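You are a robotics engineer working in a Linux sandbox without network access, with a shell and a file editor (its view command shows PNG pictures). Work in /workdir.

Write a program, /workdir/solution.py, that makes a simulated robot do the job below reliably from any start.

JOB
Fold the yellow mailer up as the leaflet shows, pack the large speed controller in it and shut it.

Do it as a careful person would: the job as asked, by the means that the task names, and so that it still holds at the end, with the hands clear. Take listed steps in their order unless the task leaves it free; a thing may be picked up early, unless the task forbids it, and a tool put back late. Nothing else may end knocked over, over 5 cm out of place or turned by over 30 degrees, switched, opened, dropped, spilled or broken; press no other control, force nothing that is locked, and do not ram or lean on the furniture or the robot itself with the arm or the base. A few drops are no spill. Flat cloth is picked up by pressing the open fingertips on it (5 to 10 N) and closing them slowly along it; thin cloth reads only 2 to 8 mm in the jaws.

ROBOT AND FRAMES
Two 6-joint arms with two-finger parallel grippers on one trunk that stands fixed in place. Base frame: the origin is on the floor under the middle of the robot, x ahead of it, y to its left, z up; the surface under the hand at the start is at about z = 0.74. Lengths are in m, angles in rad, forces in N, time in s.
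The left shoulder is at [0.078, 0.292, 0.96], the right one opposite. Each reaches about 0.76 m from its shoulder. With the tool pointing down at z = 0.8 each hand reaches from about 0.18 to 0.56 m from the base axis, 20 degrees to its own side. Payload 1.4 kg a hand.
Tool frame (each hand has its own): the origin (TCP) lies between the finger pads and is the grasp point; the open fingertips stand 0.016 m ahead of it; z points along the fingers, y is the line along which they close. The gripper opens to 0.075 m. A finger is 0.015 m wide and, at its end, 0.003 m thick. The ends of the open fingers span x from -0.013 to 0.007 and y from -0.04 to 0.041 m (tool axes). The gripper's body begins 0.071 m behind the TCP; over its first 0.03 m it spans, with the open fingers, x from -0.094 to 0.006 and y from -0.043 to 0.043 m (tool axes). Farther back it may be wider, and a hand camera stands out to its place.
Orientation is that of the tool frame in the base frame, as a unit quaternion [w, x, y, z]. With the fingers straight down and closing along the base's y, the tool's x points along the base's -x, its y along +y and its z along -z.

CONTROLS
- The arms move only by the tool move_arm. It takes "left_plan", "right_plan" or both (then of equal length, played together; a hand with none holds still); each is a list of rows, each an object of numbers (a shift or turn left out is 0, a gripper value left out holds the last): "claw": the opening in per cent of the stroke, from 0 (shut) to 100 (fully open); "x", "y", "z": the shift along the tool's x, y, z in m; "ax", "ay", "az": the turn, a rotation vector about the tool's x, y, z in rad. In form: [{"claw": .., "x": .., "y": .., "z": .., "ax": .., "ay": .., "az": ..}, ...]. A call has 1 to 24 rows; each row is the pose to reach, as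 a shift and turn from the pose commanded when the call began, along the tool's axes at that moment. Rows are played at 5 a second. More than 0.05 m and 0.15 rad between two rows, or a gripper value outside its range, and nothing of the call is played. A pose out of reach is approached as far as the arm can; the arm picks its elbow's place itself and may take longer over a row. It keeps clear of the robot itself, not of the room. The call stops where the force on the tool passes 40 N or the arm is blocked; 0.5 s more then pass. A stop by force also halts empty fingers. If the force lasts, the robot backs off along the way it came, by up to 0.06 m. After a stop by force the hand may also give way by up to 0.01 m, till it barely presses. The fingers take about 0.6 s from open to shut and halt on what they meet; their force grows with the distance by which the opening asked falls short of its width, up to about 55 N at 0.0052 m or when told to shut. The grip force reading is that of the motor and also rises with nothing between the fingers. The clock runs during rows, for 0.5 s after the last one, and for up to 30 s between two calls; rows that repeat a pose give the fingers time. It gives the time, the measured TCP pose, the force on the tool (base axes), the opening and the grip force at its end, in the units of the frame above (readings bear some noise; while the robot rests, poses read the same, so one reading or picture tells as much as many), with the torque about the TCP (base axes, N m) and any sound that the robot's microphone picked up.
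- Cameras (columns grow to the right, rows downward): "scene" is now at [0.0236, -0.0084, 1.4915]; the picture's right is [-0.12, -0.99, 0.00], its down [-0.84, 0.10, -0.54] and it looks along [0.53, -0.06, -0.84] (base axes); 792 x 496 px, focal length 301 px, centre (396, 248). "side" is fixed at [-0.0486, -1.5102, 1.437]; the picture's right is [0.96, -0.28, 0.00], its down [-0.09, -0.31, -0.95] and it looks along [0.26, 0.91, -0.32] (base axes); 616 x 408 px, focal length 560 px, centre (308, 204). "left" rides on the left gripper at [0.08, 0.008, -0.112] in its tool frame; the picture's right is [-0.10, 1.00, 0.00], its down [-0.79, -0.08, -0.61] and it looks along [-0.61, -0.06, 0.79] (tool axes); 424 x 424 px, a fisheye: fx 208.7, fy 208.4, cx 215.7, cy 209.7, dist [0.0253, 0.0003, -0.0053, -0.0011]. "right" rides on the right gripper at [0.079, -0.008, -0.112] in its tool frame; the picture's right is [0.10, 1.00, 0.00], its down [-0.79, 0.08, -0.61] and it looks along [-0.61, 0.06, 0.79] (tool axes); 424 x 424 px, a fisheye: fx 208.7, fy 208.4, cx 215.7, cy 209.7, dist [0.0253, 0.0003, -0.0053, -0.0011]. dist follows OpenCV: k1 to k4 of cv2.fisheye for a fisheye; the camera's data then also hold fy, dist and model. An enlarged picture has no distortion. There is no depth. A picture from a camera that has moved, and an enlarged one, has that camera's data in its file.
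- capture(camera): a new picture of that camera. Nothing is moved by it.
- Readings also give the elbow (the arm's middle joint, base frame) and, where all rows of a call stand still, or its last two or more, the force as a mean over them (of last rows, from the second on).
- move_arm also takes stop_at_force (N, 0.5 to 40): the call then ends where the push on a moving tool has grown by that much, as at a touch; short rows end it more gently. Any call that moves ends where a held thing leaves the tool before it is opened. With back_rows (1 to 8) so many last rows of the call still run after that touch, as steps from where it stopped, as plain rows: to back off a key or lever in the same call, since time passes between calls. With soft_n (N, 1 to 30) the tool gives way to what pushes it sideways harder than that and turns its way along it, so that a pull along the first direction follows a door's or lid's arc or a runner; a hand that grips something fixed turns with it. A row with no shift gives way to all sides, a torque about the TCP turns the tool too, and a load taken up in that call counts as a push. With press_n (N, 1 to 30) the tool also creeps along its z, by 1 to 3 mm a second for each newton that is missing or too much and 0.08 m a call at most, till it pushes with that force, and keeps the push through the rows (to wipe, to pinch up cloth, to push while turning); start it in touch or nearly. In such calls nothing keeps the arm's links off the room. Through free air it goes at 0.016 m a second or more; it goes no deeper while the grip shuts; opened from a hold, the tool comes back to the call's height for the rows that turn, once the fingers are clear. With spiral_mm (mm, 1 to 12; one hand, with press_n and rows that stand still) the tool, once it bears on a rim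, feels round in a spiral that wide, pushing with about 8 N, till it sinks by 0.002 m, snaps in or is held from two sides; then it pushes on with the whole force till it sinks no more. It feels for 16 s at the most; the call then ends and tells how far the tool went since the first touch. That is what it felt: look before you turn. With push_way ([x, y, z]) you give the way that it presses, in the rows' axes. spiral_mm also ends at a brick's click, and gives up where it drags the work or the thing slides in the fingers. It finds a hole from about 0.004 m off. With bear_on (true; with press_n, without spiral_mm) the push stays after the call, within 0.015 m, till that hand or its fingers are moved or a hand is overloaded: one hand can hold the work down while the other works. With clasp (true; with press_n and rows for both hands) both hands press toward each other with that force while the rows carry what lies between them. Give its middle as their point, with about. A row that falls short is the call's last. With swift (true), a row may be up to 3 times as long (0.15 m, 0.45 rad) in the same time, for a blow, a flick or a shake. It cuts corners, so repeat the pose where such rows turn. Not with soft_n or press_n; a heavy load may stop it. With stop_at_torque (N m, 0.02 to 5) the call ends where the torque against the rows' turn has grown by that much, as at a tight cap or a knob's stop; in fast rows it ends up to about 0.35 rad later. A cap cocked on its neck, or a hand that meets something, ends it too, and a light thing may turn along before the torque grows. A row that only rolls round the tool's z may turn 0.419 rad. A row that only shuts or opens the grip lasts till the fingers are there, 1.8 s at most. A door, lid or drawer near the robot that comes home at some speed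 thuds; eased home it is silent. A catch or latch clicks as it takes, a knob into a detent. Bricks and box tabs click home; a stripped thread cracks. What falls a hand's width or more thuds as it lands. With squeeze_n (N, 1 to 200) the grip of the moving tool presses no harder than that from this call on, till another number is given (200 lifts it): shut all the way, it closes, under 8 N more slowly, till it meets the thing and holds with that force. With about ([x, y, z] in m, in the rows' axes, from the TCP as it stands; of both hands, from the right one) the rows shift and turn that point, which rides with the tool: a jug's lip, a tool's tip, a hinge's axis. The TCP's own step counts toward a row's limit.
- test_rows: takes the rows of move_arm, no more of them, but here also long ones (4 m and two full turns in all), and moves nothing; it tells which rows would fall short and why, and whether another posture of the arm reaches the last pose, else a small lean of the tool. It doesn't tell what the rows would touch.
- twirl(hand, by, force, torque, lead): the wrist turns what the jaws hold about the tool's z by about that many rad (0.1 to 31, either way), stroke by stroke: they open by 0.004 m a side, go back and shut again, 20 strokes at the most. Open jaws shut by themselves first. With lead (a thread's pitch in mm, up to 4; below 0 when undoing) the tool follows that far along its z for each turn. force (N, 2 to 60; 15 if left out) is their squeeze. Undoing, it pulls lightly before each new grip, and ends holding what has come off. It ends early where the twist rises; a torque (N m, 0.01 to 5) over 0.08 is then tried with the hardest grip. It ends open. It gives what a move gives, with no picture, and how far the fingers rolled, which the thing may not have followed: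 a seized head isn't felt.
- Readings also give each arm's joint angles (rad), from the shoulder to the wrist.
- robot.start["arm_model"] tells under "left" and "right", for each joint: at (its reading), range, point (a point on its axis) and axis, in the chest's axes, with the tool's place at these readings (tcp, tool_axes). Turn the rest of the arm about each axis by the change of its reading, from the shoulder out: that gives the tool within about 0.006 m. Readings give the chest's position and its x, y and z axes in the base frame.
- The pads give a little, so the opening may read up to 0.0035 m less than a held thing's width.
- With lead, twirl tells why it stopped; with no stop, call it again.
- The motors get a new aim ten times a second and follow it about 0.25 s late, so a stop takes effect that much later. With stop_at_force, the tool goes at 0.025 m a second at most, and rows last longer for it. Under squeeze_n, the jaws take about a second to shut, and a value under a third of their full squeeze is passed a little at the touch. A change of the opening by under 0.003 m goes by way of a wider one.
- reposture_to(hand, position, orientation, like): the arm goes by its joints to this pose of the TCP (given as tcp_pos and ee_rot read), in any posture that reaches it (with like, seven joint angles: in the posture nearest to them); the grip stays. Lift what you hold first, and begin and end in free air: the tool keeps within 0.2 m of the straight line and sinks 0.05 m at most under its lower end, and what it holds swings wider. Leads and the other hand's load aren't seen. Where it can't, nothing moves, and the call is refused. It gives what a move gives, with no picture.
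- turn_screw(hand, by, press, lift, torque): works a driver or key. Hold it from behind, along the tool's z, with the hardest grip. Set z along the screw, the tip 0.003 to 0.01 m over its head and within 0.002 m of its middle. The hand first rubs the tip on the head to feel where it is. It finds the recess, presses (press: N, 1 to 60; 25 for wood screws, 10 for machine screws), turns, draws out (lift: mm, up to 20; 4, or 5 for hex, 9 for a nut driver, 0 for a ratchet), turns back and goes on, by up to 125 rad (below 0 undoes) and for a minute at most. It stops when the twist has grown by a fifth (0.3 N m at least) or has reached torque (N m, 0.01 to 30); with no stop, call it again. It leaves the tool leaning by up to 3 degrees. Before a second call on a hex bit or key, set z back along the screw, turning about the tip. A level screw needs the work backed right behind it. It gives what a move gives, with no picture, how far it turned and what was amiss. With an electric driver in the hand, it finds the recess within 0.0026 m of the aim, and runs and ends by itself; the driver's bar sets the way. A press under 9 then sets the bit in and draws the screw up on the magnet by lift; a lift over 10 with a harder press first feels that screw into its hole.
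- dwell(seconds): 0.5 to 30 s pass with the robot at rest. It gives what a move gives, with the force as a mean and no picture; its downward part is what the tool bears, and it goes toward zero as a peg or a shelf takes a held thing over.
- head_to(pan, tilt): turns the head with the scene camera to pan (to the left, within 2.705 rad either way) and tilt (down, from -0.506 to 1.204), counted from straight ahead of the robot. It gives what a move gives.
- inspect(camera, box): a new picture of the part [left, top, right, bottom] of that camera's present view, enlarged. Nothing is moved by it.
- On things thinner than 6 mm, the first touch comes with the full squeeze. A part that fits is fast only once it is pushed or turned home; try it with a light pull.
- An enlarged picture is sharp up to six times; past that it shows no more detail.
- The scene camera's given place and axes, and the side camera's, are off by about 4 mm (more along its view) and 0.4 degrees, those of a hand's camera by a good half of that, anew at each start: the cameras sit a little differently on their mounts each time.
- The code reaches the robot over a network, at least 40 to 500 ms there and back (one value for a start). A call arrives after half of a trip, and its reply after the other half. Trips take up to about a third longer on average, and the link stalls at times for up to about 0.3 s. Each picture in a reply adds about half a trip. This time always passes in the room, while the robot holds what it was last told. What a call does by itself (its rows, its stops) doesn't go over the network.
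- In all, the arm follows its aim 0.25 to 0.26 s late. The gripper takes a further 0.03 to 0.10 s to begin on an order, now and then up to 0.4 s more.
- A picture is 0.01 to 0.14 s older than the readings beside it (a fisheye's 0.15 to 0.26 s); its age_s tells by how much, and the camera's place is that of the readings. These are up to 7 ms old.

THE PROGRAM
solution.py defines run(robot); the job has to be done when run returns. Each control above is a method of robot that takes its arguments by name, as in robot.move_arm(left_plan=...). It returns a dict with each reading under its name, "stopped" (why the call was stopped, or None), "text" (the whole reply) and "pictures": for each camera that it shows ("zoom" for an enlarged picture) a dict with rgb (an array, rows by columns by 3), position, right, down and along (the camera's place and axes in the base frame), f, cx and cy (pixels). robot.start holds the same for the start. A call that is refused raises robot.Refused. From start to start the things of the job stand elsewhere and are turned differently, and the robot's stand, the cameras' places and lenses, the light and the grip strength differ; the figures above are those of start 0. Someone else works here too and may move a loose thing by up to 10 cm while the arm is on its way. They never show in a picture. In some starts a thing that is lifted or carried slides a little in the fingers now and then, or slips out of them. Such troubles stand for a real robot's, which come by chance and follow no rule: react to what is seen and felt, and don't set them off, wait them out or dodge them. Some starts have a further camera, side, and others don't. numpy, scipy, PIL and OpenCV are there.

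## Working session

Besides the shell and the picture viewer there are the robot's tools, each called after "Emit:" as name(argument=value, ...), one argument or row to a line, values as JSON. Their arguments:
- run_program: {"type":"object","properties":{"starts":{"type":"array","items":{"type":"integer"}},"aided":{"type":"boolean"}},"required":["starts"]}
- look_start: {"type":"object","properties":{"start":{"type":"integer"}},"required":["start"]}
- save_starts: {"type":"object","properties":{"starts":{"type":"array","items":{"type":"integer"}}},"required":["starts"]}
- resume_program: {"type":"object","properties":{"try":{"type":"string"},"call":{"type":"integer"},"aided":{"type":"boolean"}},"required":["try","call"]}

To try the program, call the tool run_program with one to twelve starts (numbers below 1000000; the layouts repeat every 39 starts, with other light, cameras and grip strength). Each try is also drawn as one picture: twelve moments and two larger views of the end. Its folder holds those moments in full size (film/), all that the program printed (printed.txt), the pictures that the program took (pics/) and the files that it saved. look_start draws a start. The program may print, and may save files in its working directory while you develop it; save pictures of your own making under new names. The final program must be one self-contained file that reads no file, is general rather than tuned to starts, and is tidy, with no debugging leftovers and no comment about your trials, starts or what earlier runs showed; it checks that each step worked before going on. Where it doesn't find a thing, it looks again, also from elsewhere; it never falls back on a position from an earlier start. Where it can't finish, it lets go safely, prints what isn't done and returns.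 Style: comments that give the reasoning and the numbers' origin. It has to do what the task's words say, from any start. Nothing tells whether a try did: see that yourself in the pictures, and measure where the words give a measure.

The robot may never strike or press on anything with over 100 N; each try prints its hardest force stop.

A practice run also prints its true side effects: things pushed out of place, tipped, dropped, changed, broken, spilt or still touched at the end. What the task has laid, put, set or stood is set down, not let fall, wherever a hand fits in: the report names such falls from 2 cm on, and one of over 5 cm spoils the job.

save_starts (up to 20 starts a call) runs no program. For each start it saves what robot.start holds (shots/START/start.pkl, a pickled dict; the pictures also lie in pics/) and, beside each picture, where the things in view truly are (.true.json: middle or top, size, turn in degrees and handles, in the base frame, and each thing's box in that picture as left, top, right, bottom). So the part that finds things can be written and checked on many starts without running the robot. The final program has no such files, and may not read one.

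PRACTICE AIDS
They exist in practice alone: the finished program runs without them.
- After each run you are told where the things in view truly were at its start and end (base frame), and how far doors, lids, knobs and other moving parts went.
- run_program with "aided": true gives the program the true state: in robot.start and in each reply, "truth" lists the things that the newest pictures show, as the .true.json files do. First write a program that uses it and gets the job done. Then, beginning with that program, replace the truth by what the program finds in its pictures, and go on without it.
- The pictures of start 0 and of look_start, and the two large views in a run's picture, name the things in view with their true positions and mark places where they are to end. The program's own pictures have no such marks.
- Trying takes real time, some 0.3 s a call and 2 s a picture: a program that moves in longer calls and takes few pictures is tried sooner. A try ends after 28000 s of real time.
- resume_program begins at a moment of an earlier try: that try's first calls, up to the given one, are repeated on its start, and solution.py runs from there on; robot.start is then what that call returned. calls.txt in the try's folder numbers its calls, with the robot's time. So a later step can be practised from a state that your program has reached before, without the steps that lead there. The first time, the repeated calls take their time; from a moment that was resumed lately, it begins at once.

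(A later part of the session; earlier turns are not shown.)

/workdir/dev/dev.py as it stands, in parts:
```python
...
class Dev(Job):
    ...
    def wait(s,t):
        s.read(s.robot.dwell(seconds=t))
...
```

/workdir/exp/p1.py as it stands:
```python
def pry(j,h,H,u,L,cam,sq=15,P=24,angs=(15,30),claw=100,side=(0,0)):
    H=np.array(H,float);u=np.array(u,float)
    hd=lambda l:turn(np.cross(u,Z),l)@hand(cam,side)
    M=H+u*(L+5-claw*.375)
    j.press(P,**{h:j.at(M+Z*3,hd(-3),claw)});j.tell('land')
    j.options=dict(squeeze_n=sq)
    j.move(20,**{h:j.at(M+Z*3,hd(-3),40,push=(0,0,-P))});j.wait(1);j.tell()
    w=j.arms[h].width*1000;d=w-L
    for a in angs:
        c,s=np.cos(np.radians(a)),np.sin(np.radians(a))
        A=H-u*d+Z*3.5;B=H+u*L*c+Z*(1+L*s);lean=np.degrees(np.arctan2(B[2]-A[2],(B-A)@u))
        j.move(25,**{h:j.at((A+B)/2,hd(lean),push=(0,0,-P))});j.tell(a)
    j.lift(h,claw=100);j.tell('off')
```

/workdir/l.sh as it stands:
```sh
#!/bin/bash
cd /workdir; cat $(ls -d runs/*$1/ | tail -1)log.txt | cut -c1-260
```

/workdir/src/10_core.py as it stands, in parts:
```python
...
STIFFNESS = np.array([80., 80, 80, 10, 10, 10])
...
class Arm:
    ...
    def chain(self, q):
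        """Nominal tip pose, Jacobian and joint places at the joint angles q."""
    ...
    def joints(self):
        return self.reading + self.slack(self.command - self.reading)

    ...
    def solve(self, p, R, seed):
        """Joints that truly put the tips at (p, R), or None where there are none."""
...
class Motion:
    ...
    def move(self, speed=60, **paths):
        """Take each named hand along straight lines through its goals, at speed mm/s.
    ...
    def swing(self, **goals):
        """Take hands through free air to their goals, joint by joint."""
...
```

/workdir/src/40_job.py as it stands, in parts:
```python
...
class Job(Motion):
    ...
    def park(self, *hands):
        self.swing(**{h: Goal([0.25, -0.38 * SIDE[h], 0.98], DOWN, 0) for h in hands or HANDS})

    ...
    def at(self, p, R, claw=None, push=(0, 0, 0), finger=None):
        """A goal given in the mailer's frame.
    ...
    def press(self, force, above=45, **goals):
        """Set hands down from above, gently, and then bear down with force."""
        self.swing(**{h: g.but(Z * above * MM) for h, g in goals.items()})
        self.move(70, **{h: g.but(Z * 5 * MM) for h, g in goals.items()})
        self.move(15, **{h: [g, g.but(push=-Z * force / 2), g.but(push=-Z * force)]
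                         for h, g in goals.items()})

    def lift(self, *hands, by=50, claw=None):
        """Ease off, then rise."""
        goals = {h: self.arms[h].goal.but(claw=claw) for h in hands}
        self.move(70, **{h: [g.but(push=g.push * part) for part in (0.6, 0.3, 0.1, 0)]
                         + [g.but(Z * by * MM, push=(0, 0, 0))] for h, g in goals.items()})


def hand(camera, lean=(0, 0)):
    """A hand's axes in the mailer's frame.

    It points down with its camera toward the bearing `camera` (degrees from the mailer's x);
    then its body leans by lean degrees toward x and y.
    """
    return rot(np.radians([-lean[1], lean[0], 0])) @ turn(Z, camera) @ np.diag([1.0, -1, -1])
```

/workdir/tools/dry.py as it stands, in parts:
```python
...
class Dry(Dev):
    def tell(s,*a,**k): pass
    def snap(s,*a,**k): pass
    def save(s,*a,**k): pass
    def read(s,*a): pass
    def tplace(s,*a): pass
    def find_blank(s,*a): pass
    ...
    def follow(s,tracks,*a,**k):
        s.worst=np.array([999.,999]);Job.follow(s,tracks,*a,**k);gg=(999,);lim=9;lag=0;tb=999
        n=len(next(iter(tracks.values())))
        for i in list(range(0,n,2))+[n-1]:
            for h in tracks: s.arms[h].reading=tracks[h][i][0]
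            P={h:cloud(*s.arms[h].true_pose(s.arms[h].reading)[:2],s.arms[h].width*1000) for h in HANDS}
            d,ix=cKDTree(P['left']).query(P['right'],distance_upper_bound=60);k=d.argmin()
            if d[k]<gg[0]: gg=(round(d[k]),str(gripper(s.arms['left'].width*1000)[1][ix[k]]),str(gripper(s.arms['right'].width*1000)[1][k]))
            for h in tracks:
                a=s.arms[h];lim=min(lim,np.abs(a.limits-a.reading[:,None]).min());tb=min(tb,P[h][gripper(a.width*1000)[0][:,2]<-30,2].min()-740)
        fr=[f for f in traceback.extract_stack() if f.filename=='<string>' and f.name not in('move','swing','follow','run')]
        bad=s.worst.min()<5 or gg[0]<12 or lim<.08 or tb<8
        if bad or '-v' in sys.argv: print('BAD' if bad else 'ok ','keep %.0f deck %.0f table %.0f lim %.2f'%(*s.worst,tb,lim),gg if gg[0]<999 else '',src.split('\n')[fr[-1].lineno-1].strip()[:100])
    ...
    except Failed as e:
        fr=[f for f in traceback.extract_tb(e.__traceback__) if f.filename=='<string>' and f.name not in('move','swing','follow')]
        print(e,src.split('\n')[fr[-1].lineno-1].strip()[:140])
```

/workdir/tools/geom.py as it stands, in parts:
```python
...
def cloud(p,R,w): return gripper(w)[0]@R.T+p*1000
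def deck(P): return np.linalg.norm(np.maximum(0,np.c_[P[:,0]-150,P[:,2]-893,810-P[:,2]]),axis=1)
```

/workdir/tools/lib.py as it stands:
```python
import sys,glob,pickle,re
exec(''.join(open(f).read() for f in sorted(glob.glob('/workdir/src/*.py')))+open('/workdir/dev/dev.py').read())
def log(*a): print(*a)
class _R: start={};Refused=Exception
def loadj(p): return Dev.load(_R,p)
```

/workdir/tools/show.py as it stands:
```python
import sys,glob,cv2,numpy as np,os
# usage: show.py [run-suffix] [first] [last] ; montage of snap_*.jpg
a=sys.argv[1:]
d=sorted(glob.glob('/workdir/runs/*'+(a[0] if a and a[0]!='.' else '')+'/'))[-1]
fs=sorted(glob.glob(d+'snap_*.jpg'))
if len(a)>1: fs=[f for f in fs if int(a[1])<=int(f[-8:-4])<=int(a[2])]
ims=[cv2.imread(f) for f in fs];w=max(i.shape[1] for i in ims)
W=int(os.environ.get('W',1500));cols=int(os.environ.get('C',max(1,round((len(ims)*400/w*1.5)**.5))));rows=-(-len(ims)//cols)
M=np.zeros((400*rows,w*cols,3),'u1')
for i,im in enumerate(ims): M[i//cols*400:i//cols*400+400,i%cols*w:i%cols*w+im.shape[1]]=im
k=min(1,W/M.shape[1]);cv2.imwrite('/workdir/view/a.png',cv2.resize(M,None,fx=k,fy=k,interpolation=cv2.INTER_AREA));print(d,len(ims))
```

```bash
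cd /workdir; head -3 runs/024_start28/calls.txt | cut -c1-150; tail -3 runs/024_start28/calls.txt | cut -c1-150
cat exp/p1.py - <<'E' | ./b.sh
RESUME='024_start28/ck_pried.pkl'
def polar(c,r,a,off,u):
    a=np.radians(a);u=np.array(u,float)
    return np.array(c,float)+u*(r*np.cos(a)+off*np.sin(a))+Z*(r*np.sin(a)-off*np.cos(a))
def experiment(j):
    j.press(20,left=j.at((-20,-5,7),hand(250,(-30,-25)),0))
    y=-10
    R=hand(270,(45,-20))
    j.swing(right=j.at((205,y,50),R,60,finger=X))
    j.move(50,right=j.at((205,y,10),R,60,finger=X));j.move(15,right=j.at((205,y,4),R,60,(0,0,-3),finger=X));j.tell()
    j.move(25,right=j.at((178,y,4),R,60,(-2,0,-3),finger=X));j.tell('under')
    for A in((5,10,20,30),(40,50,60),(70,80,90)):
        j.move(50,right=[j.at(polar((83.3,y,1.5),95,a,3,X),R,60,finger=X) for a in A]);j.tell(A[-1])
    j.snap('90',('side',),at=(80,0,50),rad=.13)
    j.move(60,right=[j.at(polar((83.3,y,1.5),95,a,3,X),R,60,finger=X) for a in (75,60,45)]+[j.at(polar((83.3,y,1.5),135,45,3,X),R,60,finger=X)]);j.tell('rest')
    j.move(60,right=[j.at(polar((83.3,y,1.5),r,25,3,X),R,0) for r in (135,95)]+[j.at(polar((83.3,y,1.5),95,a,5,X),R,0) for a in (40,55,70,80,90)]);j.tell('again')
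    j.save('up')
    for a in(105,120,135,150,165,180):
        j.move(30,right=j.at(polar((80,y,54.5),40,a,5,X),hand(270,(np.interp(a,(90,180),(45,10)),-20)),0));j.tell(a)
    j.snap('180',('side','right'),at=(80,0,50),rad=.13)
E
python3 tools/dry.py
```

```text
1 3.0 s move_arm
2 3.1 s capture
3 3.4 s inspect
79 166.9 s capture
80 167.1 s inspect
81 167.2 s inspect
BAD keep 447 deck -10 table 27 lim 0.46  self.move(15, **{h: [g, g.but(push=-Z * force / 2), g.but(push=-Z * force)]
BAD keep 212 deck -10 table 63 lim 0.18  j.swing(right=j.at((205,y,50),R,60,finger=X))
BAD keep 213 deck -10 table 23 lim 0.26  j.move(50,right=j.at((205,y,10),R,60,finger=X));j.move(15,right=j.at((205,y,4),R,60,(0,0,-3),finger=
BAD keep 223 deck -10 table 17 lim 0.26  j.move(50,right=j.at((205,y,10),R,60,finger=X));j.move(15,right=j.at((205,y,4),R,60,(0,0,-3),finger=
BAD keep 195 deck -10 table 17 lim 0.26  j.move(25,right=j.at((178,y,4),R,60,(-2,0,-3),finger=X));j.tell('under')
BAD keep 171 deck -10 table 20 lim 0.29  j.move(50,right=[j.at(polar((83.3,y,1.5),95,a,3,X),R,60,finger=X) for a in A]);j.tell(A[-1])
BAD keep 133 deck -10 table 66 lim 0.33  j.move(50,right=[j.at(polar((83.3,y,1.5),95,a,3,X),R,60,finger=X) for a in A]);j.tell(A[-1])
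BAD keep 87 deck -10 table 99 lim 0.43  j.move(50,right=[j.at(polar((83.3,y,1.5),95,a,3,X),R,60,finger=X) for a in A]);j.tell(A[-1])
BAD keep 92 deck -10 table 87 lim 0.35  j.move(60,right=[j.at(polar((83.3,y,1.5),95,a,3,X),R,60,finger=X) for a in (75,60,45)]+[j.at(polar((
BAD keep 125 deck -10 table 56 lim 0.27  j.move(60,right=[j.at(polar((83.3,y,1.5),r,25,3,X),R,0) for r in (135,95)]+[j.at(polar((83.3,y,1.5),
BAD keep 109 deck -10 table 110 lim 0.52  j.move(30,right=j.at(polar((80,y,54.5),40,a,5,X),hand(270,(np.interp(a,(90,180),(45,10)),-20)),0));j
BAD keep 98 deck -10 table 110 lim 0.64  j.move(30,right=j.at(polar((80,y,54.5),40,a,5,X),hand(270,(np.interp(a,(90,180),(45,10)),-20)),0));j
BAD keep 88 deck -10 table 108 lim 0.75  j.move(30,right=j.at(polar((80,y,54.5),40,a,5,X),hand(270,(np.interp(a,(90,180),(45,10)),-20)),0));j
BAD keep 70 deck -10 table 103 lim 0.86 (59, 'rack', 'finger') j.move(30,right=j.at(polar((80,y,54.5),40,a,5,X),hand(270,(np.interp(a,(90,180),(45,10)),-20)),0));j
BAD keep 54 deck -10 table 95 lim 0.98 (47, 'rack', 'finger') j.move(30,right=j.at(polar((80,y,54.5),40,a,5,X),hand(270,(np.interp(a,(90,180),(45,10)),-20)),0));j
BAD keep 41 deck -10 table 87 lim 1.02 (32, 'rack', 'rack') j.move(30,right=j.at(polar((80,y,54.5),40,a,5,X),hand(270,(np.interp(a,(90,180),(45,10)),-20)),0));j
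dry done
```

```bash
cd /workdir; python3 - <<'E'
exec(open('tools/lib.py').read());exec(open('tools/geom.py').read())
j=loadj('024_start28/ck_pried.pkl');a=j.arms['left']
for R in(hand(250,(-30,-25)),hand(270,(-30,-20)),hand(270,(-25,-15))):
  g=j.at((-20,-5,7),R);q=a.solve(g.p,g.R,a.joints())
  for f in(0,20):
    lead=a.chain(q)[2][:3].T@[0,0,-f]/STIFFNESS
    p,Rr=a.chain(q+lead)[:2];P=cloud(p,Rr,0);print(np.round(lead*1000),p*1000,P[P[:,0].argmin()],deck(P).min())
E
```

```text
[0. 0. 0. 0. 0. 0.] [352.1  98.1 751.9] [203.5 184.  815.3] 53.518652741486335
[  0.  82.  56. 231.  97. -28.] [269.7 156.  697.7] [146.3 216.6 818.5] 0.0
[0. 0. 0. 0. 0. 0.] [352.6  98.7 750.4] [207.  157.  844.9] 56.98191962427413
[  0.  81.  52. 180. 143. -44.] [284.2 152.4 699.1] [164.2 180.  834.5] 14.161399983685726
[0. 0. 0. 0. 0. 0.] [353.1  98.1 749.4] [216.  147.6 860.2] 66.04091081174172
[  0.  82.  52. 134. 133. -38.] [293.9 149.2 704. ] [180.2 169.2 846.1] 30.19952506205334
```

```bash
cd /workdir; sed -i 's/j.press(20,left=j.at((-20,-5,7),hand(250,(-30,-25)),0))/j.press(14,left=j.at((-30,-5,6),hand(270,(-25,-15)),0))/' solution.py; python3 tools/dry.py
```

```text
BAD keep 212 deck 3 table 63 lim 0.18  j.swing(right=j.at((205,y,50),R,60,finger=X))
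BAD keep 213 deck 4 table 23 lim 0.26  j.move(50,right=j.at((205,y,10),R,60,finger=X));j.move(15,right=j.at((205,y,4),R,60,(0,0,-3),finger=
dry done
```

Emit:
resume_program(
  try="024_start28",
  call=81,
  aided=true,
)

```text
start 28: the program ran to its end; ended at 185 s after 7 calls; force stops 1, the hardest at 47 N; side effects: return box is still touched; picture: runs/025_start28/film.png
truly, at the start (base frame, m): yellow mailer middle [0.406, 0.127, 0.741], turned -70.0 degrees; large speed controller middle [0.524, -0.156, 0.758], turned 98.0 degrees; yellow mailer inside top [0.41, 0.128, 0.743], turned -70.0 degrees; blue plug middle [0.372, -0.531, 0.746], turned -180.0 degrees; orange plug middle [0.317, -0.531, 0.746], turned -180.0 degrees; blue lead middle [0.375, -0.415, 0.743]; orange lead middle [0.32, -0.415, 0.743]; red plug middle [0.262, -0.529, 0.746], turned -180.0 degrees; red lead middle [0.265, -0.415, 0.743]; yellow mailer left front ear middle [0.299, 0.197, 0.741], turned to -0.0 degrees (shut 90.0, open 0.0); yellow mailer left outer wall middle [0.369, 0.23, 0.741], turned to -0.0 degrees (shut 90.0, open 0.0); yellow mailer front wall middle [0.333, 0.1, 0.741], turned to 0.0 degrees (shut 90.0, open 0.0); blue plug middle [0.372, -0.298, 0.746], turned 0.0 degrees; yellow mailer left wall top middle [0.359, 0.258, 0.741], turned to -0.0 degrees (shut 90.0, open 0.0); orange plug middle [0.317, -0.298, 0.746], turned 0.0 degrees; yellow mailer left inner wall middle [0.349, 0.285, 0.741], turned to -0.0 degrees (shut 90.0, open 0.0)
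truly, at the end (base frame, m): yellow mailer middle [0.358, 0.086, 0.741], turned -94.0 degrees; large speed controller middle [0.524, -0.156, 0.758], turned 98.0 degrees; yellow mailer inside top [0.362, 0.085, 0.743], turned -94.0 degrees; yellow mailer right inner wall middle [0.347, -0.082, 0.746], turned to 9.4 degrees (shut 90.0, open 0.0); yellow mailer right wall top middle [0.349, -0.054, 0.742], turned to 1.0 degrees (shut 90.0, open 0.0); yellow mailer left outer wall middle [0.365, 0.196, 0.742], turned to 0.1 degrees (shut 90.0, open 0.0); yellow mailer front wall middle [0.28, 0.091, 0.742], turned to 0.1 degrees (shut 90.0, open 0.0); yellow mailer back wall middle [0.436, 0.081, 0.742], turned to 0.0 degrees (shut 90.0, open 0.0); yellow mailer left front ear middle [0.288, 0.193, 0.742], turned to 0.0 degrees (shut 90.0, open 0.0); yellow mailer right outer wall middle [0.351, -0.024, 0.742], turned to 0.0 degrees (shut 90.0, open 0.0); yellow mailer left wall top middle [0.367, 0.225, 0.742], turned to 0.7 degrees (shut 90.0, open 0.0); yellow mailer left back ear middle [0.441, 0.183, 0.742], turned to 0.4 degrees (shut 90.0, open 0.0); yellow mailer right front ear middle [0.275, -0.011, 0.742], turned to 0.0 degrees (shut 90.0, open 0.0); yellow mailer left inner wall middle [0.369, 0.253, 0.749], turned to 15.1 degrees (shut 90.0, open 0.0); yellow mailer right back ear middle [0.428, -0.021, 0.742], turned to 0.1 degrees (shut 90.0, open 0.0); yellow mailer lid middle [0.512, 0.076, 0.742], turned to 0.0 degrees (shut 90.0, open 0.0)
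truly, parts that move: yellow mailer left front ear turns from 90 (shut) to 0 (open) degrees: -0 at the start, -0 to 0.1 on the way, 0 at the end; yellow mailer left outer wall turns from 90 (shut) to 0 (open) degrees: -0 at the start, -0.3 to 0.1 on the way, 0.1 at the end; yellow mailer front wall turns from 90 (shut) to 0 (open) degrees: 0 at the start, 0 to 0.1 on the way, 0.1 at the end; yellow mailer left wall top turns from 90 (shut) to 0 (open) degrees: -0 at the start, -0 to 12.3 on the way, 0.7 at the end; yellow mailer left inner wall turns from 90 (shut) to 0 (open) degrees: -0 at the start, -0.1 to 40.5 on the way, 15.1 at the end; yellow mailer right outer wall turns from 90 (shut) to 0 (open) degrees: 0 at the start, -0.2 to 0 on the way, 0 at the end; yellow mailer right wall top turns from 90 (shut) to 0 (open) degrees: 0 at the start, 0 to 13.4 on the way, 1 at the end; yellow mailer right inner wall turns from 90 (shut) to 0 (open) degrees: 0 at the start, 0 to 30.4 on the way, 9.4 at the end
^^^^^^^^^^^^^^^^^^^^^
  File "solution.py", line 300, in play
    raise Failed(reply["stopped"] or "a hand fell short")
<run_path>.Failed: stopped in row 7 (right hand): the force on the tool passed its limit at 47 N (the readings are from after the stop); the commanded pose is now the measured one
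```

```bash
cd /workdir; ./l.sh; python3 tools/show.py
```

```text
87  L[-29.6,-4.9,6.6]f[2,2,11] R[189.9,-14.4,22.9]f[6,-3,14]w45 m[-3,1,1] 0 t0 lI=15 lT=0.7 lbe=0.4 rI=9 rT=1.0
  !! 88 ['stops so far: 1, the hardest at 47 N', 'stopped in row 7 (right hand): the force on the tool passed its limit at 47 N (the readings are from after the stop); the commanded pose is now the measured one']
Traceback (most recent call last):
  File "solution.py", line 719, in run
    try: experiment(j)
         ~~~~~~~~~~^^^
  File "solution.py", line 746, in experiment
    j.move(25,right=j.at((178,y,4),R,60,(-2,0,-3),finger=X));j.tell('under')
    ~~~~~~^^^^^^^^^^^^^^^^^^^^^^^^^^^^^^^^^^^^^^^^^^^^^^^^^^
  File "solution.py", line 238, in move
    self.follow(tracks)
    ~~~~~~~~~~~^^^^^^^^
  File "solution.py", line 714, in follow
    super().follow(tracks,*a,**k)
    ~~~~~~~~~~~~~~^^^^^^^^^^^^^^^
  File "solution.py", line 272, in follow
    self.play({h: [plan[i] for i in part] for h, plan in plans.items()})
    ~~~~~~~~~^^^^^^^^^^^^^^^^^^^^^^^^^^^^^^^^^^^^^^^^^^^^^^^^^^^^^^^^^^^
  File "solution.py", line 300, in play
    raise Failed(reply["stopped"] or "a hand fell short")
<run_path>.Failed: stopped in row 7 (right hand): the force on the tool passed its limit at 47 N (the readings are from after the stop); the commanded pose is now the measured one

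Traceback (most recent call last):
  File "/workdir/tools/show.py", line 7, in <module>
    ims=[cv2.imread(f) for f in fs];w=max(i.shape[1] for i in ims)
                                      ~~~^^^^^^^^^^^^^^^^^^^^^^^^^
ValueError: max() iterable argument is empty
```

```bash
cd /workdir; python3 - <<'E'
s=open('solution.py').read()
s=s.replace("R=hand(270,(45,-20))\n","R=hand(270,(45,-12))\n")
s=s.replace("j.move(50,right=j.at((205,y,10),R,60,finger=X));j.move(15,right=j.at((205,y,4),R,60,(0,0,-3),finger=X));j.tell()","j.move(50,right=j.at((203,y,14),R,60,finger=X));j.move(15,right=j.at((203,y,8),R,60,finger=X));j.tell()")
s=s.replace("j.at((178,y,4),R,60,(-2,0,-3),finger=X)","j.at((180,y,11),R,60,finger=X)").replace("(5,10,20,30),","(10,20,30),")
open('solution.py','w').write(s)
E
```

```text
(no output)
```

Emit:
resume_program(
  try="024_start28",
  call=81,
  aided=true,
)

```text
start 28: the program ran to its end; ended at 211 s after 21 calls; force stops 0; side effects: return box is still touched; return box right inner is still touched; picture: runs/026_start28/film.png
truly, at the start (base frame, m): yellow mailer middle [0.406, 0.127, 0.741], turned -70.0 degrees; large speed controller middle [0.524, -0.156, 0.758], turned 98.0 degrees; yellow mailer inside top [0.41, 0.128, 0.743], turned -70.0 degrees; blue plug middle [0.372, -0.531, 0.746], turned -180.0 degrees; orange plug middle [0.317, -0.531, 0.746], turned -180.0 degrees; blue lead middle [0.375, -0.415, 0.743]; orange lead middle [0.32, -0.415, 0.743]; red plug middle [0.262, -0.529, 0.746], turned -180.0 degrees; red lead middle [0.265, -0.415, 0.743]; yellow mailer left front ear middle [0.299, 0.197, 0.741], turned to -0.0 degrees (shut 90.0, open 0.0); yellow mailer left outer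 wall middle [0.369, 0.23, 0.741], turned to -0.0 degrees (shut 90.0, open 0.0); yellow mailer front wall middle [0.333, 0.1, 0.741], turned to 0.0 degrees (shut 90.0, open 0.0); blue plug middle [0.372, -0.298, 0.746], turned 0.0 degrees; yellow mailer left wall top middle [0.359, 0.258, 0.741], turned to -0.0 degrees (shut 90.0, open 0.0); orange plug middle [0.317, -0.298, 0.746], turned 0.0 degrees; yellow mailer left inner wall middle [0.349, 0.285, 0.741], turned to -0.0 degrees (shut 90.0, open 0.0)
truly, at the end (base frame, m): yellow mailer middle [0.358, 0.086, 0.741], turned -94.0 degrees; large speed controller middle [0.524, -0.156, 0.758], turned 98.0 degrees; yellow mailer inside top [0.362, 0.086, 0.743], turned -94.0 degrees; yellow mailer right inner wall middle [0.356, 0.059, 0.805], turned to 14.3 degrees (shut 90.0, open 0.0); yellow mailer right wall top middle [0.355, 0.036, 0.787], turned to 3.2 degrees (shut 90.0, open 0.0); yellow mailer right outer wall middle [0.354, 0.018, 0.763], turned to 125.9 degrees (shut 90.0, open 0.0); yellow mailer left outer wall middle [0.365, 0.196, 0.742], turned to 0.0 degrees (shut 90.0, open 0.0); yellow mailer front wall middle [0.28, 0.091, 0.742], turned to 0.1 degrees (shut 90.0, open 0.0); yellow mailer back wall middle [0.436, 0.081, 0.741], turned to 0.0 degrees (shut 90.0, open 0.0); yellow mailer left front ear middle [0.288, 0.193, 0.742], turned to 0.0 degrees (shut 90.0, open 0.0); yellow mailer left wall top middle [0.367, 0.226, 0.742], turned to 0.7 degrees (shut 90.0, open 0.0); yellow mailer left back ear middle [0.441, 0.183, 0.742], turned to 0.4 degrees (shut 90.0, open 0.0); yellow mailer right front ear middle [0.275, -0.011, 0.742], turned to 0.0 degrees (shut 90.0, open 0.0); yellow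 mailer right back ear middle [0.428, -0.021, 0.742], turned to 0.0 degrees (shut 90.0, open 0.0); yellow mailer left inner wall middle [0.369, 0.253, 0.749], turned to 15.1 degrees (shut 90.0, open 0.0); yellow mailer lid middle [0.512, 0.076, 0.742], turned to 0.0 degrees (shut 90.0, open 0.0)
truly, parts that move: yellow mailer left front ear turns from 90 (shut) to 0 (open) degrees: -0 at the start, -0 to 0.1 on the way, 0 at the end; yellow mailer left outer wall turns from 90 (shut) to 0 (open) degrees: -0 at the start, -0 to 0.1 on the way, 0 at the end; yellow mailer front wall turns from 90 (shut) to 0 (open) degrees: 0 at the start, 0 to 0.1 on the way, 0.1 at the end; yellow mailer left wall top turns from 90 (shut) to 0 (open) degrees: -0 at the start, -0 to 0.7 on the way, 0.7 at the end; yellow mailer left inner wall turns from 90 (shut) to 0 (open) degrees: -0 at the start, -0 to 15.1 on the way, 15.1 at the end; yellow mailer back wall turns from 90 (shut) to 0 (open) degrees: -0.1 at the start, -0.1 to 0 on the way, 0 at the end; yellow mailer left back ear turns from 90 (shut) to 0 (open) degrees: 0.4 at the start, 0.4 to 0.4 on the way, 0.4 at the end; yellow mailer right outer wall turns from 90 (shut) to 0 (open) degrees: 0 at the start, 0 to 125.9 on the way, 125.9 at the end
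```

```bash
cd /workdir; ./l.sh; python3 tools/show.py
```

```text
87  L[-29.6,-4.9,6.6]f[0,1,12] R[187.7,-12.4,22.3]f[1,0,3]w45 m[-3,1,1] 0 t0 lI=15 lT=0.7 lbe=0.4 rI=9 rT=1.0
88 under L[-29.7,-4.9,6.6]f[1,1,13] R[169.5,-9.2,22.2]f[3,-3,2]w45 m[-3,1,1] 0 t0 lI=15 lT=0.7 lbe=0.4 rI=12 rO=1.1 rT=1.4
89 30 L[-29.7,-4.9,6.6]f[1,1,13] R[154.2,-11.5,57.6]f[0,0,-5]w45 m[-3,1,1] 0 t0 lI=15 lT=0.7 lbe=0.4 rI=19 rO=14 rT=7
90 60 L[-29.9,-4.8,6.6]f[2,2,13] R[123.5,-12.7,92.8]f[2,0,-4]w45 m[-3,1,1] 0 t0 lI=15 lT=0.7 lbe=0.4 rI=22 rO=40 rT=9
91 90 L[-29.9,-4.8,6.6]f[0,1,13] R[74.0,-12.9,107.9]f[4,-2,2]w45 m[-3,1,1] 0 t0 lI=15 lT=0.7 lbe=0.4 rI=20 rO=76 rT=8
92 snap 90 L[-29.9,-4.8,6.6]f[0,1,13] R[74.0,-12.9,107.9]f[4,-2,2]w45 m[-3,1,1] 0 t0 lI=15 lT=0.7 lbe=0.4 rI=20 rO=76 rT=8
93 rest L[-29.9,-4.9,6.6]f[2,2,12] R[164.4,-11.6,111.5]f[-1,1,-3]w45 m[-3,1,1] 0 t0 lI=15 lT=0.7 lbe=0.4 rI=12 rO=36 rT=1.4
94 again L[-29.9,-4.9,6.6]f[1,2,12] R[92.1,-12.1,93.7]f[3,-3,2] m[-3,1,1] 0 t0 lI=15 lT=0.7 lbe=0.4 rI=15 rO=79 rT=4.3
CHECKPOINT up call 94 t 200.6
95 105 L[-29.9,-4.9,6.6]f[1,2,12] R[74.2,-10.1,93.4]f[-1,4,-2] m[-3,1,1] 0 t0 lI=15 lT=0.7 lbe=0.4 rI=15 rO=91 rT=4.3
96 120 L[-30.0,-4.8,6.6]f[1,0,13] R[66.1,-10.2,91.4]f[4,-3,1] m[-3,1,1] 0 t0 lI=15 lT=0.7 lbe=0.4 rI=15 rO=96 rT=4.2
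97 135 L[-30.0,-4.8,6.6]f[1,0,12] R[55.7,-10.0,87.9]f[4,-3,1] m[-3,1,1] 0 t0 lI=15 lT=0.7 lbe=0.4 rI=15 rO=103 rT=4.2
98 150 L[-30.0,-4.8,6.6]f[0,0,13] R[47.4,-9.6,82.0]f[4,-3,1] m[-3,1,1] 0 t0 lI=15 lT=0.7 lbe=0.4 rI=15 rO=110 rT=4.0
99 165 L[-30.0,-4.8,6.6]f[1,1,12] R[41.5,-8.9,73.4]f[4,-2,1] m[-3,1,1] 0 t0 lI=15 lT=0.7 lbe=0.4 rI=15 rO=118 rT=3.6
100 180 L[-30.0,-4.8,6.6]f[1,1,13] R[37.1,-8.1,63.5]f[4,-2,1] m[-3,1,1] 0 t0 lI=15 lT=0.7 lbe=0.4 rI=14 rO=126 rT=3.2
102 snap 180 L[-30.0,-4.8,6.6]f[1,1,13] R[37.1,-8.1,63.5]f[4,-2,1] m[-3,1,1] 0 t0 lI=15 lT=0.7 lbe=0.4 rI=14 rO=126 rT=3.2
/workdir/runs/026_start28/ 2
```

View /workdir/view/a.png

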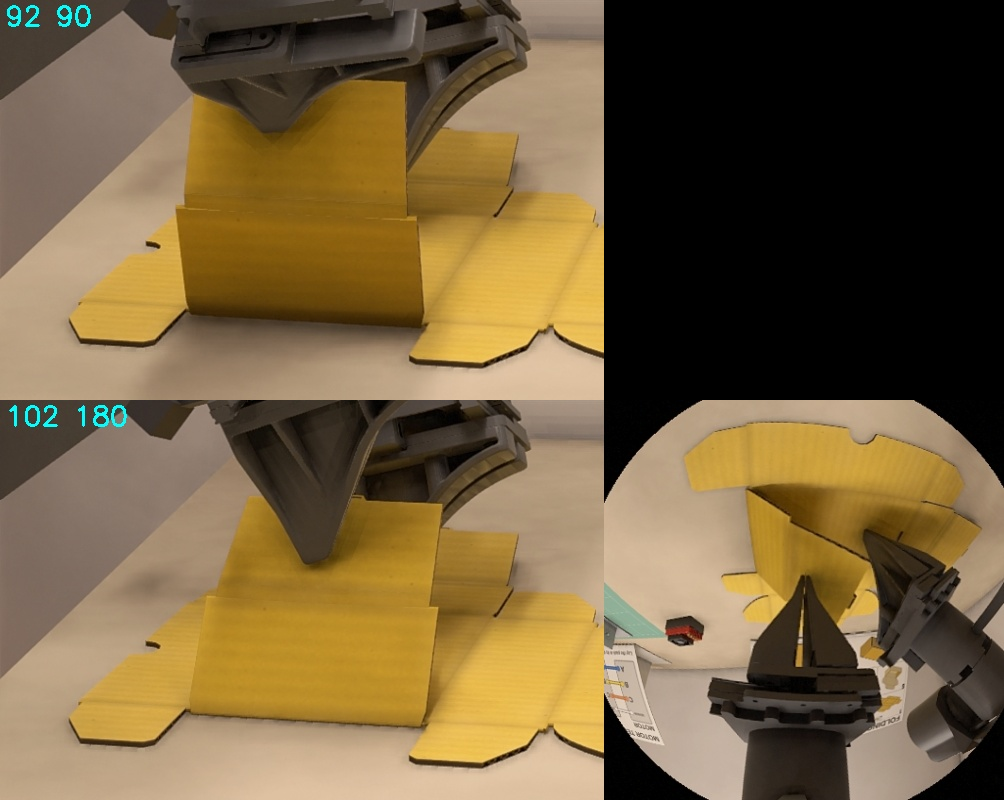

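```bash
cd /workdir; cat >> exp/p1.py <<'E'
def polar(c,r,a,off,u):
    a=np.radians(a);u=np.array(u,float)
    return np.array(c,float)+u*(r*np.cos(a)+off*np.sin(a))+Z*(r*np.sin(a)-off*np.cos(a))
E
cat exp/p1.py - <<'E' | ./b.sh
RESUME='024_start28/ck_pried.pkl'
def experiment(j):
    j.find_blank()
    pry(j,'right',(45,-51.5,0),-Y,52.9,0,angs=(15,28,36),side=(15,0));j.tplace()
    j.press(14,left=j.at((-45,25,6),hand(270,(-20,-12)),0))
    R=hand(0,(15,-25));H=(45,-51.5,1.5)
    j.move(50,right=[j.at((45,-111,40),R,60,finger=-Y),j.at((45,-111,12),R,60,finger=-Y)]);j.move(15,right=j.at((45,-111,6),R,60,finger=-Y));j.tell()
    for A in((10,20,30),(45,60,75,90),(105,120,135,150,165,175)):
        j.move(40,right=[j.at(polar(H,42,a,4,-Y),R,60,finger=-Y) for a in A]);j.tell(A[-1])
    j.snap('front',('side',),at=(0,0,30),rad=.15)
    j.move(60,right=[j.at(polar(H,42,a,4,-Y),R,60,finger=-Y) for a in (150,125,100,80)]+[j.at((60,-70,90),R,60,finger=-Y)]);j.lift('left');j.tell('rest')
    j.park();j.tplace();j.save('front')
    j.press(14,right=j.at((20,-5,6),hand(270,(20,-15)),0),above=70)
    R=hand(270,(-45,-10));H=(-100,51.5,1.5)
    j.swing(left=j.at((-125,163,50),R,60,finger=-X))
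    j.move(50,left=j.at((-125,163,14),R,60,finger=-X));j.move(15,left=j.at((-125,163,7),R,60,finger=-X));j.tell()
    j.move(40,left=[j.at(polar(H,112,a,0,Y),R,60,finger=-X) for a in (5,15,25,35)]);j.tell(35)
    j.move(50,left=[j.at(polar(H,112,12,0,Y),R,60,finger=-X),j.at(polar(H,112,6,0,Y)-X*45,R,60,finger=-X),j.at(polar(H,112,6,0,Y)-X*40,R,0)]);j.tell('out')
    R=hand(270,(-45,0))
    j.move(60,left=[j.at(polar(H,112,a,0,Y),R,0) for a in (6,20,35,50,65,80)]);j.tell(80)
    j.snap('back80',('side',),at=(0,0,80),rad=.2)
    j.move(60,left=[j.at(polar(H,112,a,0,Y),R,0) for a in (65,50,35)]);j.lift('right',by=80);j.tell();j.tplace()
    j.press(20,right=j.at((172,0,5),hand(270,(10,-12)),0),above=70);j.save('back1')
    for A in((50,65,80,95),(110,125,140),(150,160),(165,170)):
        j.move(60,left=[j.at(polar(H,112,a,5,Y),R,0) for a in A]);j.tell(A[-1])
    j.snap('back170',('side',),at=(0,0,30),rad=.2);j.wait(5)
    j.move(60,left=[j.at(polar(H,112,a,5,Y),R,0) for a in range(155,79,-15)]+[j.at((-160,70,110),R,0)]);j.lift('right');j.tell('rest')
    j.park();j.snap('walls',at=(0,0,60),rad=.22);j.save('walls')
E
python3 tools/dry.py
```

```text
BAD keep 3 deck 87 table 77 lim 0.12 (8, 'rack', 'rack') self.swing(**{h: g.but(Z * above * MM) for h, g in goals.items()})
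BAD keep -0 deck 87 table 37 lim 0.87 (9, 'rack', 'rack') self.move(70, **{h: g.but(Z * 5 * MM) for h, g in goals.items()})
BAD keep -0 deck 70 table 32 lim 0.87 (16, 'rack', 'finger') self.move(15, **{h: [g, g.but(push=-Z * force / 2), g.but(push=-Z * force)]
BAD keep 10 deck -8 table 36 lim 0.61 (25, 'rack', 'rack') j.move(50,right=[j.at((45,-111,40),R,60,finger=-Y),j.at((45,-111,12),R,60,finger=-Y)]);j.move(15,rig
BAD keep 74 deck -9 table 30 lim 0.91 (42, 'cam', 'finger') j.move(50,right=[j.at((45,-111,40),R,60,finger=-Y),j.at((45,-111,12),R,60,finger=-Y)]);j.move(15,rig
BAD keep 61 deck -1 table 29 lim 0.92 (40, 'cam', 'rack') j.move(40,right=[j.at(polar(H,42,a,4,-Y),R,60,finger=-Y) for a in A]);j.tell(A[-1])
BAD keep 166 deck 5 table 32 lim 1.04  self.move(70, **{h: [g.but(push=g.push * part) for part in (0.6, 0.3, 0.1, 0)]
BAD keep 315 deck -1 table 35 lim 0.76  self.move(70, **{h: [g.but(push=g.push * part) for part in (0.6, 0.3, 0.1, 0)]
dry done
```

```bash
cd /workdir; python3 - <<'E'
s=open('tools/dry.py').read()
s=s.replace("('move','swing','follow','run')","('move','swing','follow','run','press','lift')").replace("not in('move','swing','follow')]","not in('move','swing','follow','press','lift')]")
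open('tools/dry.py','w').write(s)
s=open('solution.py').read()
s=s.replace("    j.press(14,left=j.at((-45,25,6)","    R=hand(0,(15,-20));j.move(right=j.at((45,-111,50),R,60,finger=-Y))\n    j.press(14,left=j.at((-45,25,6)").replace("hand(0,(15,-25))","hand(0,(15,-20))")
open('solution.py','w').write(s)
E
python3 tools/dry.py
```

```text
BAD keep 207 deck 1 table 76 lim 0.62  R=hand(0,(15,-20));j.move(right=j.at((45,-111,50),R,60,finger=-Y))
BAD keep 68 deck 1 table 77 lim 0.12 (40, 'cam', 'finger') j.press(14,left=j.at((-45,25,6),hand(270,(-20,-12)),0))
BAD keep 69 deck 1 table 37 lim 0.87 (45, 'cam', 'finger') j.press(14,left=j.at((-45,25,6),hand(270,(-20,-12)),0))
BAD keep 67 deck 1 table 32 lim 0.87 (54, 'cam', 'rack') j.press(14,left=j.at((-45,25,6),hand(270,(-20,-12)),0))
BAD keep 72 deck -1 table 38 lim 0.94 (42, 'cam', 'finger') j.move(50,right=[j.at((45,-111,40),R,60,finger=-Y),j.at((45,-111,12),R,60,finger=-Y)]);j.move(15,rig
BAD keep 72 deck -1 table 32 lim 0.94 (41, 'cam', 'finger') j.move(50,right=[j.at((45,-111,40),R,60,finger=-Y),j.at((45,-111,12),R,60,finger=-Y)]);j.move(15,rig
BAD keep 166 deck 5 table 32 lim 1.04  j.move(60,left=[j.at(polar(H,112,a,0,Y),R,0) for a in (65,50,35)]);j.lift('right',by=80);j.tell();j.
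BAD keep 315 deck -1 table 35 lim 0.76  j.move(60,left=[j.at(polar(H,112,a,5,Y),R,0) for a in range(155,79,-15)]+[j.at((-160,70,110),R,0)]);
dry done
```

```bash
cd /workdir; sed -i 's/hand(0,(15,-20))/hand(0,(15,-18))/g; s/hand(270,(20,-15))/hand(270,(20,-10))/; s/hand(270,(10,-12))/hand(270,(10,-6))/' solution.py; python3 tools/dry.py | cut -c1-60
```

```text
BAD keep 207 deck 4 table 76 lim 0.63  R=hand(0,(15,-18));j.
BAD keep 67 deck 4 table 77 lim 0.12 (40, 'cam', 'finger') j
BAD keep 68 deck 4 table 37 lim 0.87 (44, 'cam', 'finger') j
BAD keep 64 deck 4 table 32 lim 0.87 (54, 'cam', 'rack') j.p
BAD keep 69 deck 3 table 38 lim 0.95 (42, 'cam', 'finger') j
BAD keep 68 deck 2 table 32 lim 0.95 (40, 'cam', 'finger') j
dry done
```

Emit:
resume_program(
  try="024_start28",
  call=81,
  aided=true,
)

```text
start 28: the program ran to its end; ended at 292 s after 51 calls; force stops 0; side effects: none; picture: runs/027_start28/film.png
truly, at the start (base frame, m): yellow mailer middle [0.406, 0.127, 0.741], turned -70.0 degrees; large speed controller middle [0.524, -0.156, 0.758], turned 98.0 degrees; yellow mailer inside top [0.41, 0.128, 0.743], turned -70.0 degrees; blue plug middle [0.372, -0.531, 0.746], turned -180.0 degrees; orange plug middle [0.317, -0.531, 0.746], turned -180.0 degrees; blue lead middle [0.375, -0.415, 0.743]; orange lead middle [0.32, -0.415, 0.743]; red plug middle [0.262, -0.529, 0.746], turned -180.0 degrees; red lead middle [0.265, -0.415, 0.743]; yellow mailer left front ear middle [0.299, 0.197, 0.741], turned to -0.0 degrees (shut 90.0, open 0.0); yellow mailer left outer wall middle [0.369, 0.23, 0.741], turned to -0.0 degrees (shut 90.0, open 0.0); yellow mailer front wall middle [0.333, 0.1, 0.741], turned to 0.0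 degrees (shut 90.0, open 0.0); blue plug middle [0.372, -0.298, 0.746], turned 0.0 degrees; yellow mailer left wall top middle [0.359, 0.258, 0.741], turned to -0.0 degrees (shut 90.0, open 0.0); orange plug middle [0.317, -0.298, 0.746], turned 0.0 degrees; yellow mailer left inner wall middle [0.349, 0.285, 0.741], turned to -0.0 degrees (shut 90.0, open 0.0)
truly, at the end (base frame, m): yellow mailer middle [0.374, 0.079, 0.742], turned -83.0 degrees; large speed controller middle [0.524, -0.156, 0.758], turned 98.0 degrees; yellow mailer inside top [0.378, 0.08, 0.743], turned -83.0 degrees; red lead middle [0.265, -0.415, 0.743]; red plug middle [0.262, -0.301, 0.746], turned 0.0 degrees; orange lead middle [0.32, -0.415, 0.743]; orange plug middle [0.317, -0.298, 0.746], turned 0.0 degrees; blue lead middle [0.375, -0.415, 0.743]; blue plug middle [0.372, -0.298, 0.746], turned 0.0 degrees; red plug middle [0.262, -0.529, 0.746], turned -180.0 degrees; yellow mailer left inner wall middle [0.352, 0.245, 0.749], turned to 15.1 degrees (shut 90.0, open 0.0); orange plug middle [0.317, -0.531, 0.746], turned -180.0 degrees; blue plug middle [0.372, -0.531, 0.746], turned -180.0 degrees; yellow mailer left wall top middle [0.356, 0.218, 0.742], turned to 0.7 degrees (shut 90.0, open 0.0); yellow mailer left front ear middle [0.285, 0.171, 0.747], turned to 0.0 degrees (shut 90.0, open 0.0); yellow mailer left outer wall middle [0.36, 0.188, 0.742], turned to 0.1 degrees (shut 90.0, open 0.0)
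truly, parts that move: yellow mailer left front ear turns from 90 (shut) to 0 (open) degrees: -0 at the start, -0 to 0.1 on the way, 0 at the end; yellow mailer left outer wall turns from 90 (shut) to 0 (open) degrees: -0 at the start, -0 to 0.2 on the way, 0.1 at the end; yellow mailer front wall turns from 90 (shut) to 0 (open) degrees: 0 at the start, 0 to 35.2 on the way, 13.1 at the end; yellow mailer left wall top turns from 90 (shut) to 0 (open) degrees: -0 at the start, -0 to 0.7 on the way, 0.7 at the end; yellow mailer left inner wall turns from 90 (shut) to 0 (open) degrees: -0 at the start, -0 to 15.1 on the way, 15.1 at the end; yellow mailer right front ear turns from 90 (shut) to 0 (open) degrees: 0 at the start, 0 to 0 on the way, 0 at the end; yellow mailer right outer wall turns from 90 (shut) to 0 (open) degrees: 0 at the start, -1 to 0.1 on the way, -0.3 at the end; yellow mailer right wall top turns from 90 (shut) to 0 (open) degrees: 1 at the start, -3.5 to 1 on the way, -1.4 at the end
```

```bash
cd /workdir; ./l.sh | sed 's/ [lr][IT]=[0-9.]*//g'; python3 tools/show.py
```

```text
blank 0.972 0.726 [0.4 0.1 0.7] -93.522 [-0.  -0.  -5.8  0.8 -0.2 -0. ]
86 land R[41.0,-77.7,5.2]f[-2,2,21]w75 m[-4,1,2] -0 t0 lbe=0.4
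88  R[41.5,-80.2,3.7]f[-3,-2,25]w70 m[-4,1,1] -0 t0 lbe=0.4
89 15 R[42.2,-76.5,9.7]f[-3,-6,25]w68 m[-4,1,1] -0 t0 F=13 lbe=0.4
90 28 R[42.8,-72.4,15.8]f[-3,-4,25]w67 m[-4,1,1] 1 t0 F=27 lbe=0.4
91 36 R[42.2,-68.5,19.5]f[-2,-4,26]w65 m[-4,1,1] 1 t0 F=35 lbe=0.4
92 off R[46.1,-64.8,62.2]f[-1,0,-2]w75 m[-4,2,2] 1 t0 F=13 lbe=0.4
98  L[-45.7,25.7,6.1]f[1,1,12] R[45.5,-87.6,13.5]f[1,0,3]w45 m[0,2,1] 0 t0 F=13 lbe=0.4 lw=9
99 30 L[-45.7,25.7,6.1]f[1,1,13] R[46.5,-82.0,17.2]f[0,-3,-4]w45 m[0,2,1] 0 t0 F=20 lbe=0.4 lw=9
100 90 L[-44.0,30.6,7.0]f[0,2,11] R[67.5,-56.5,34.9]f[6,-6,-1]w45 m[5,16,2] 9 t1 B=0.8 F=32 lbe=0.4 lw=9
101 175 L[-44.5,30.9,6.4]f[2,2,11] R[42.6,13.8,18.6]f[1,0,2]w45 m[5,18,1] 11 t0 F=13 lbe=0.4 lw=9
102 snap front L[-44.5,30.9,6.4]f[2,2,11] R[42.6,13.8,18.6]f[1,0,2]w45 m[5,18,1] 11 t0 F=13 lbe=0.4 lw=9
104 rest L[-44.5,25.8,55.7]f[1,0,-2] R[63.1,-47.2,94.2]f[-2,1,-2]w45 m[4,18,2] 11 t0 F=13 lbe=0.4 lw=9
CHECKPOINT front call 105 t 221.8
111  L[-109.1,164.0,25.1]f[-1,-1,2]w45 R[19.9,-7.5,7.1]f[-1,1,13] m[2,1,1] 0 t0 F=13 flap=0.4 lbe=0.4 lw=9
112 35 L[-88.7,141.5,73.5]f[0,5,-3]w45 R[20.0,-7.6,7.1]f[-1,1,14] m[2,1,1] 0 t0 F=13 lid=0.8 lw=12
113 out L[-140.3,166.1,16.0]f[1,-3,2]w28 R[20.1,-7.6,7.1]f[-2,1,14] m[2,1,1] 0 t0 F=13 lid=0.8 lw=12
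114 80 L[-99.2,71.7,108.9]f[0,2,-2] R[20.9,-7.8,6.9]f[-1,2,14] m[3,1,1] 0 t0 F=13 lw=14
115 snap back80 L[-99.2,71.7,108.9]f[0,2,-2] R[20.9,-7.8,6.9]f[-1,2,14] m[3,1,1] 0 t0 F=13 lw=14
117  L[-100.0,142.5,68.3]f[0,-5,1] R[22.4,-4.6,81.4]f[-1,1,-2] m[3,1,1] 0 t0 F=13 lw=14
CHECKPOINT back1 call 120 t 263.2
121 95 L[-99.5,46.8,110.6]f[-2,6,-2] R[172.4,3.7,5.4]f[-1,1,18] m[1,0,2] -1 t0 lw=14 rO=-1.0-3.5
122 140 L[-99.1,-30.0,76.2]f[-1,3,-1] R[172.6,3.6,5.4]f[-1,1,19] m[1,0,2] -1 t0 F=13 rO=-1.0-3.5
123 160 L[-100.5,-55.6,42.0]f[-1,0,1] R[172.6,3.6,5.4]f[-2,1,18] m[1,0,2] -1 t0 F=13 rO=-1.0-3.5
124 170 L[-99.8,-59.1,23.5]f[-1,0,2] R[172.5,3.7,5.3]f[-1,1,19] m[1,0,2] -1 t0 F=13 rO=-1.0-3.5
125 snap back170 L[-99.8,-59.1,23.5]f[-1,0,2] R[172.5,3.7,5.3]f[-1,1,19] m[1,0,2] -1 t0 F=13 rO=-1.0-3.5
129 rest L[-159.5,70.7,111.3]f[1,-4,0] R[174.5,0.4,52.5]f[1,0,-2] m[1,0,2] -1 t0 lw=14-1.4
132 snap walls  m[1,0,2] -1 t0
CHECKPOINT walls call 132 t 291.9
/workdir/runs/027_start28/ 4
```

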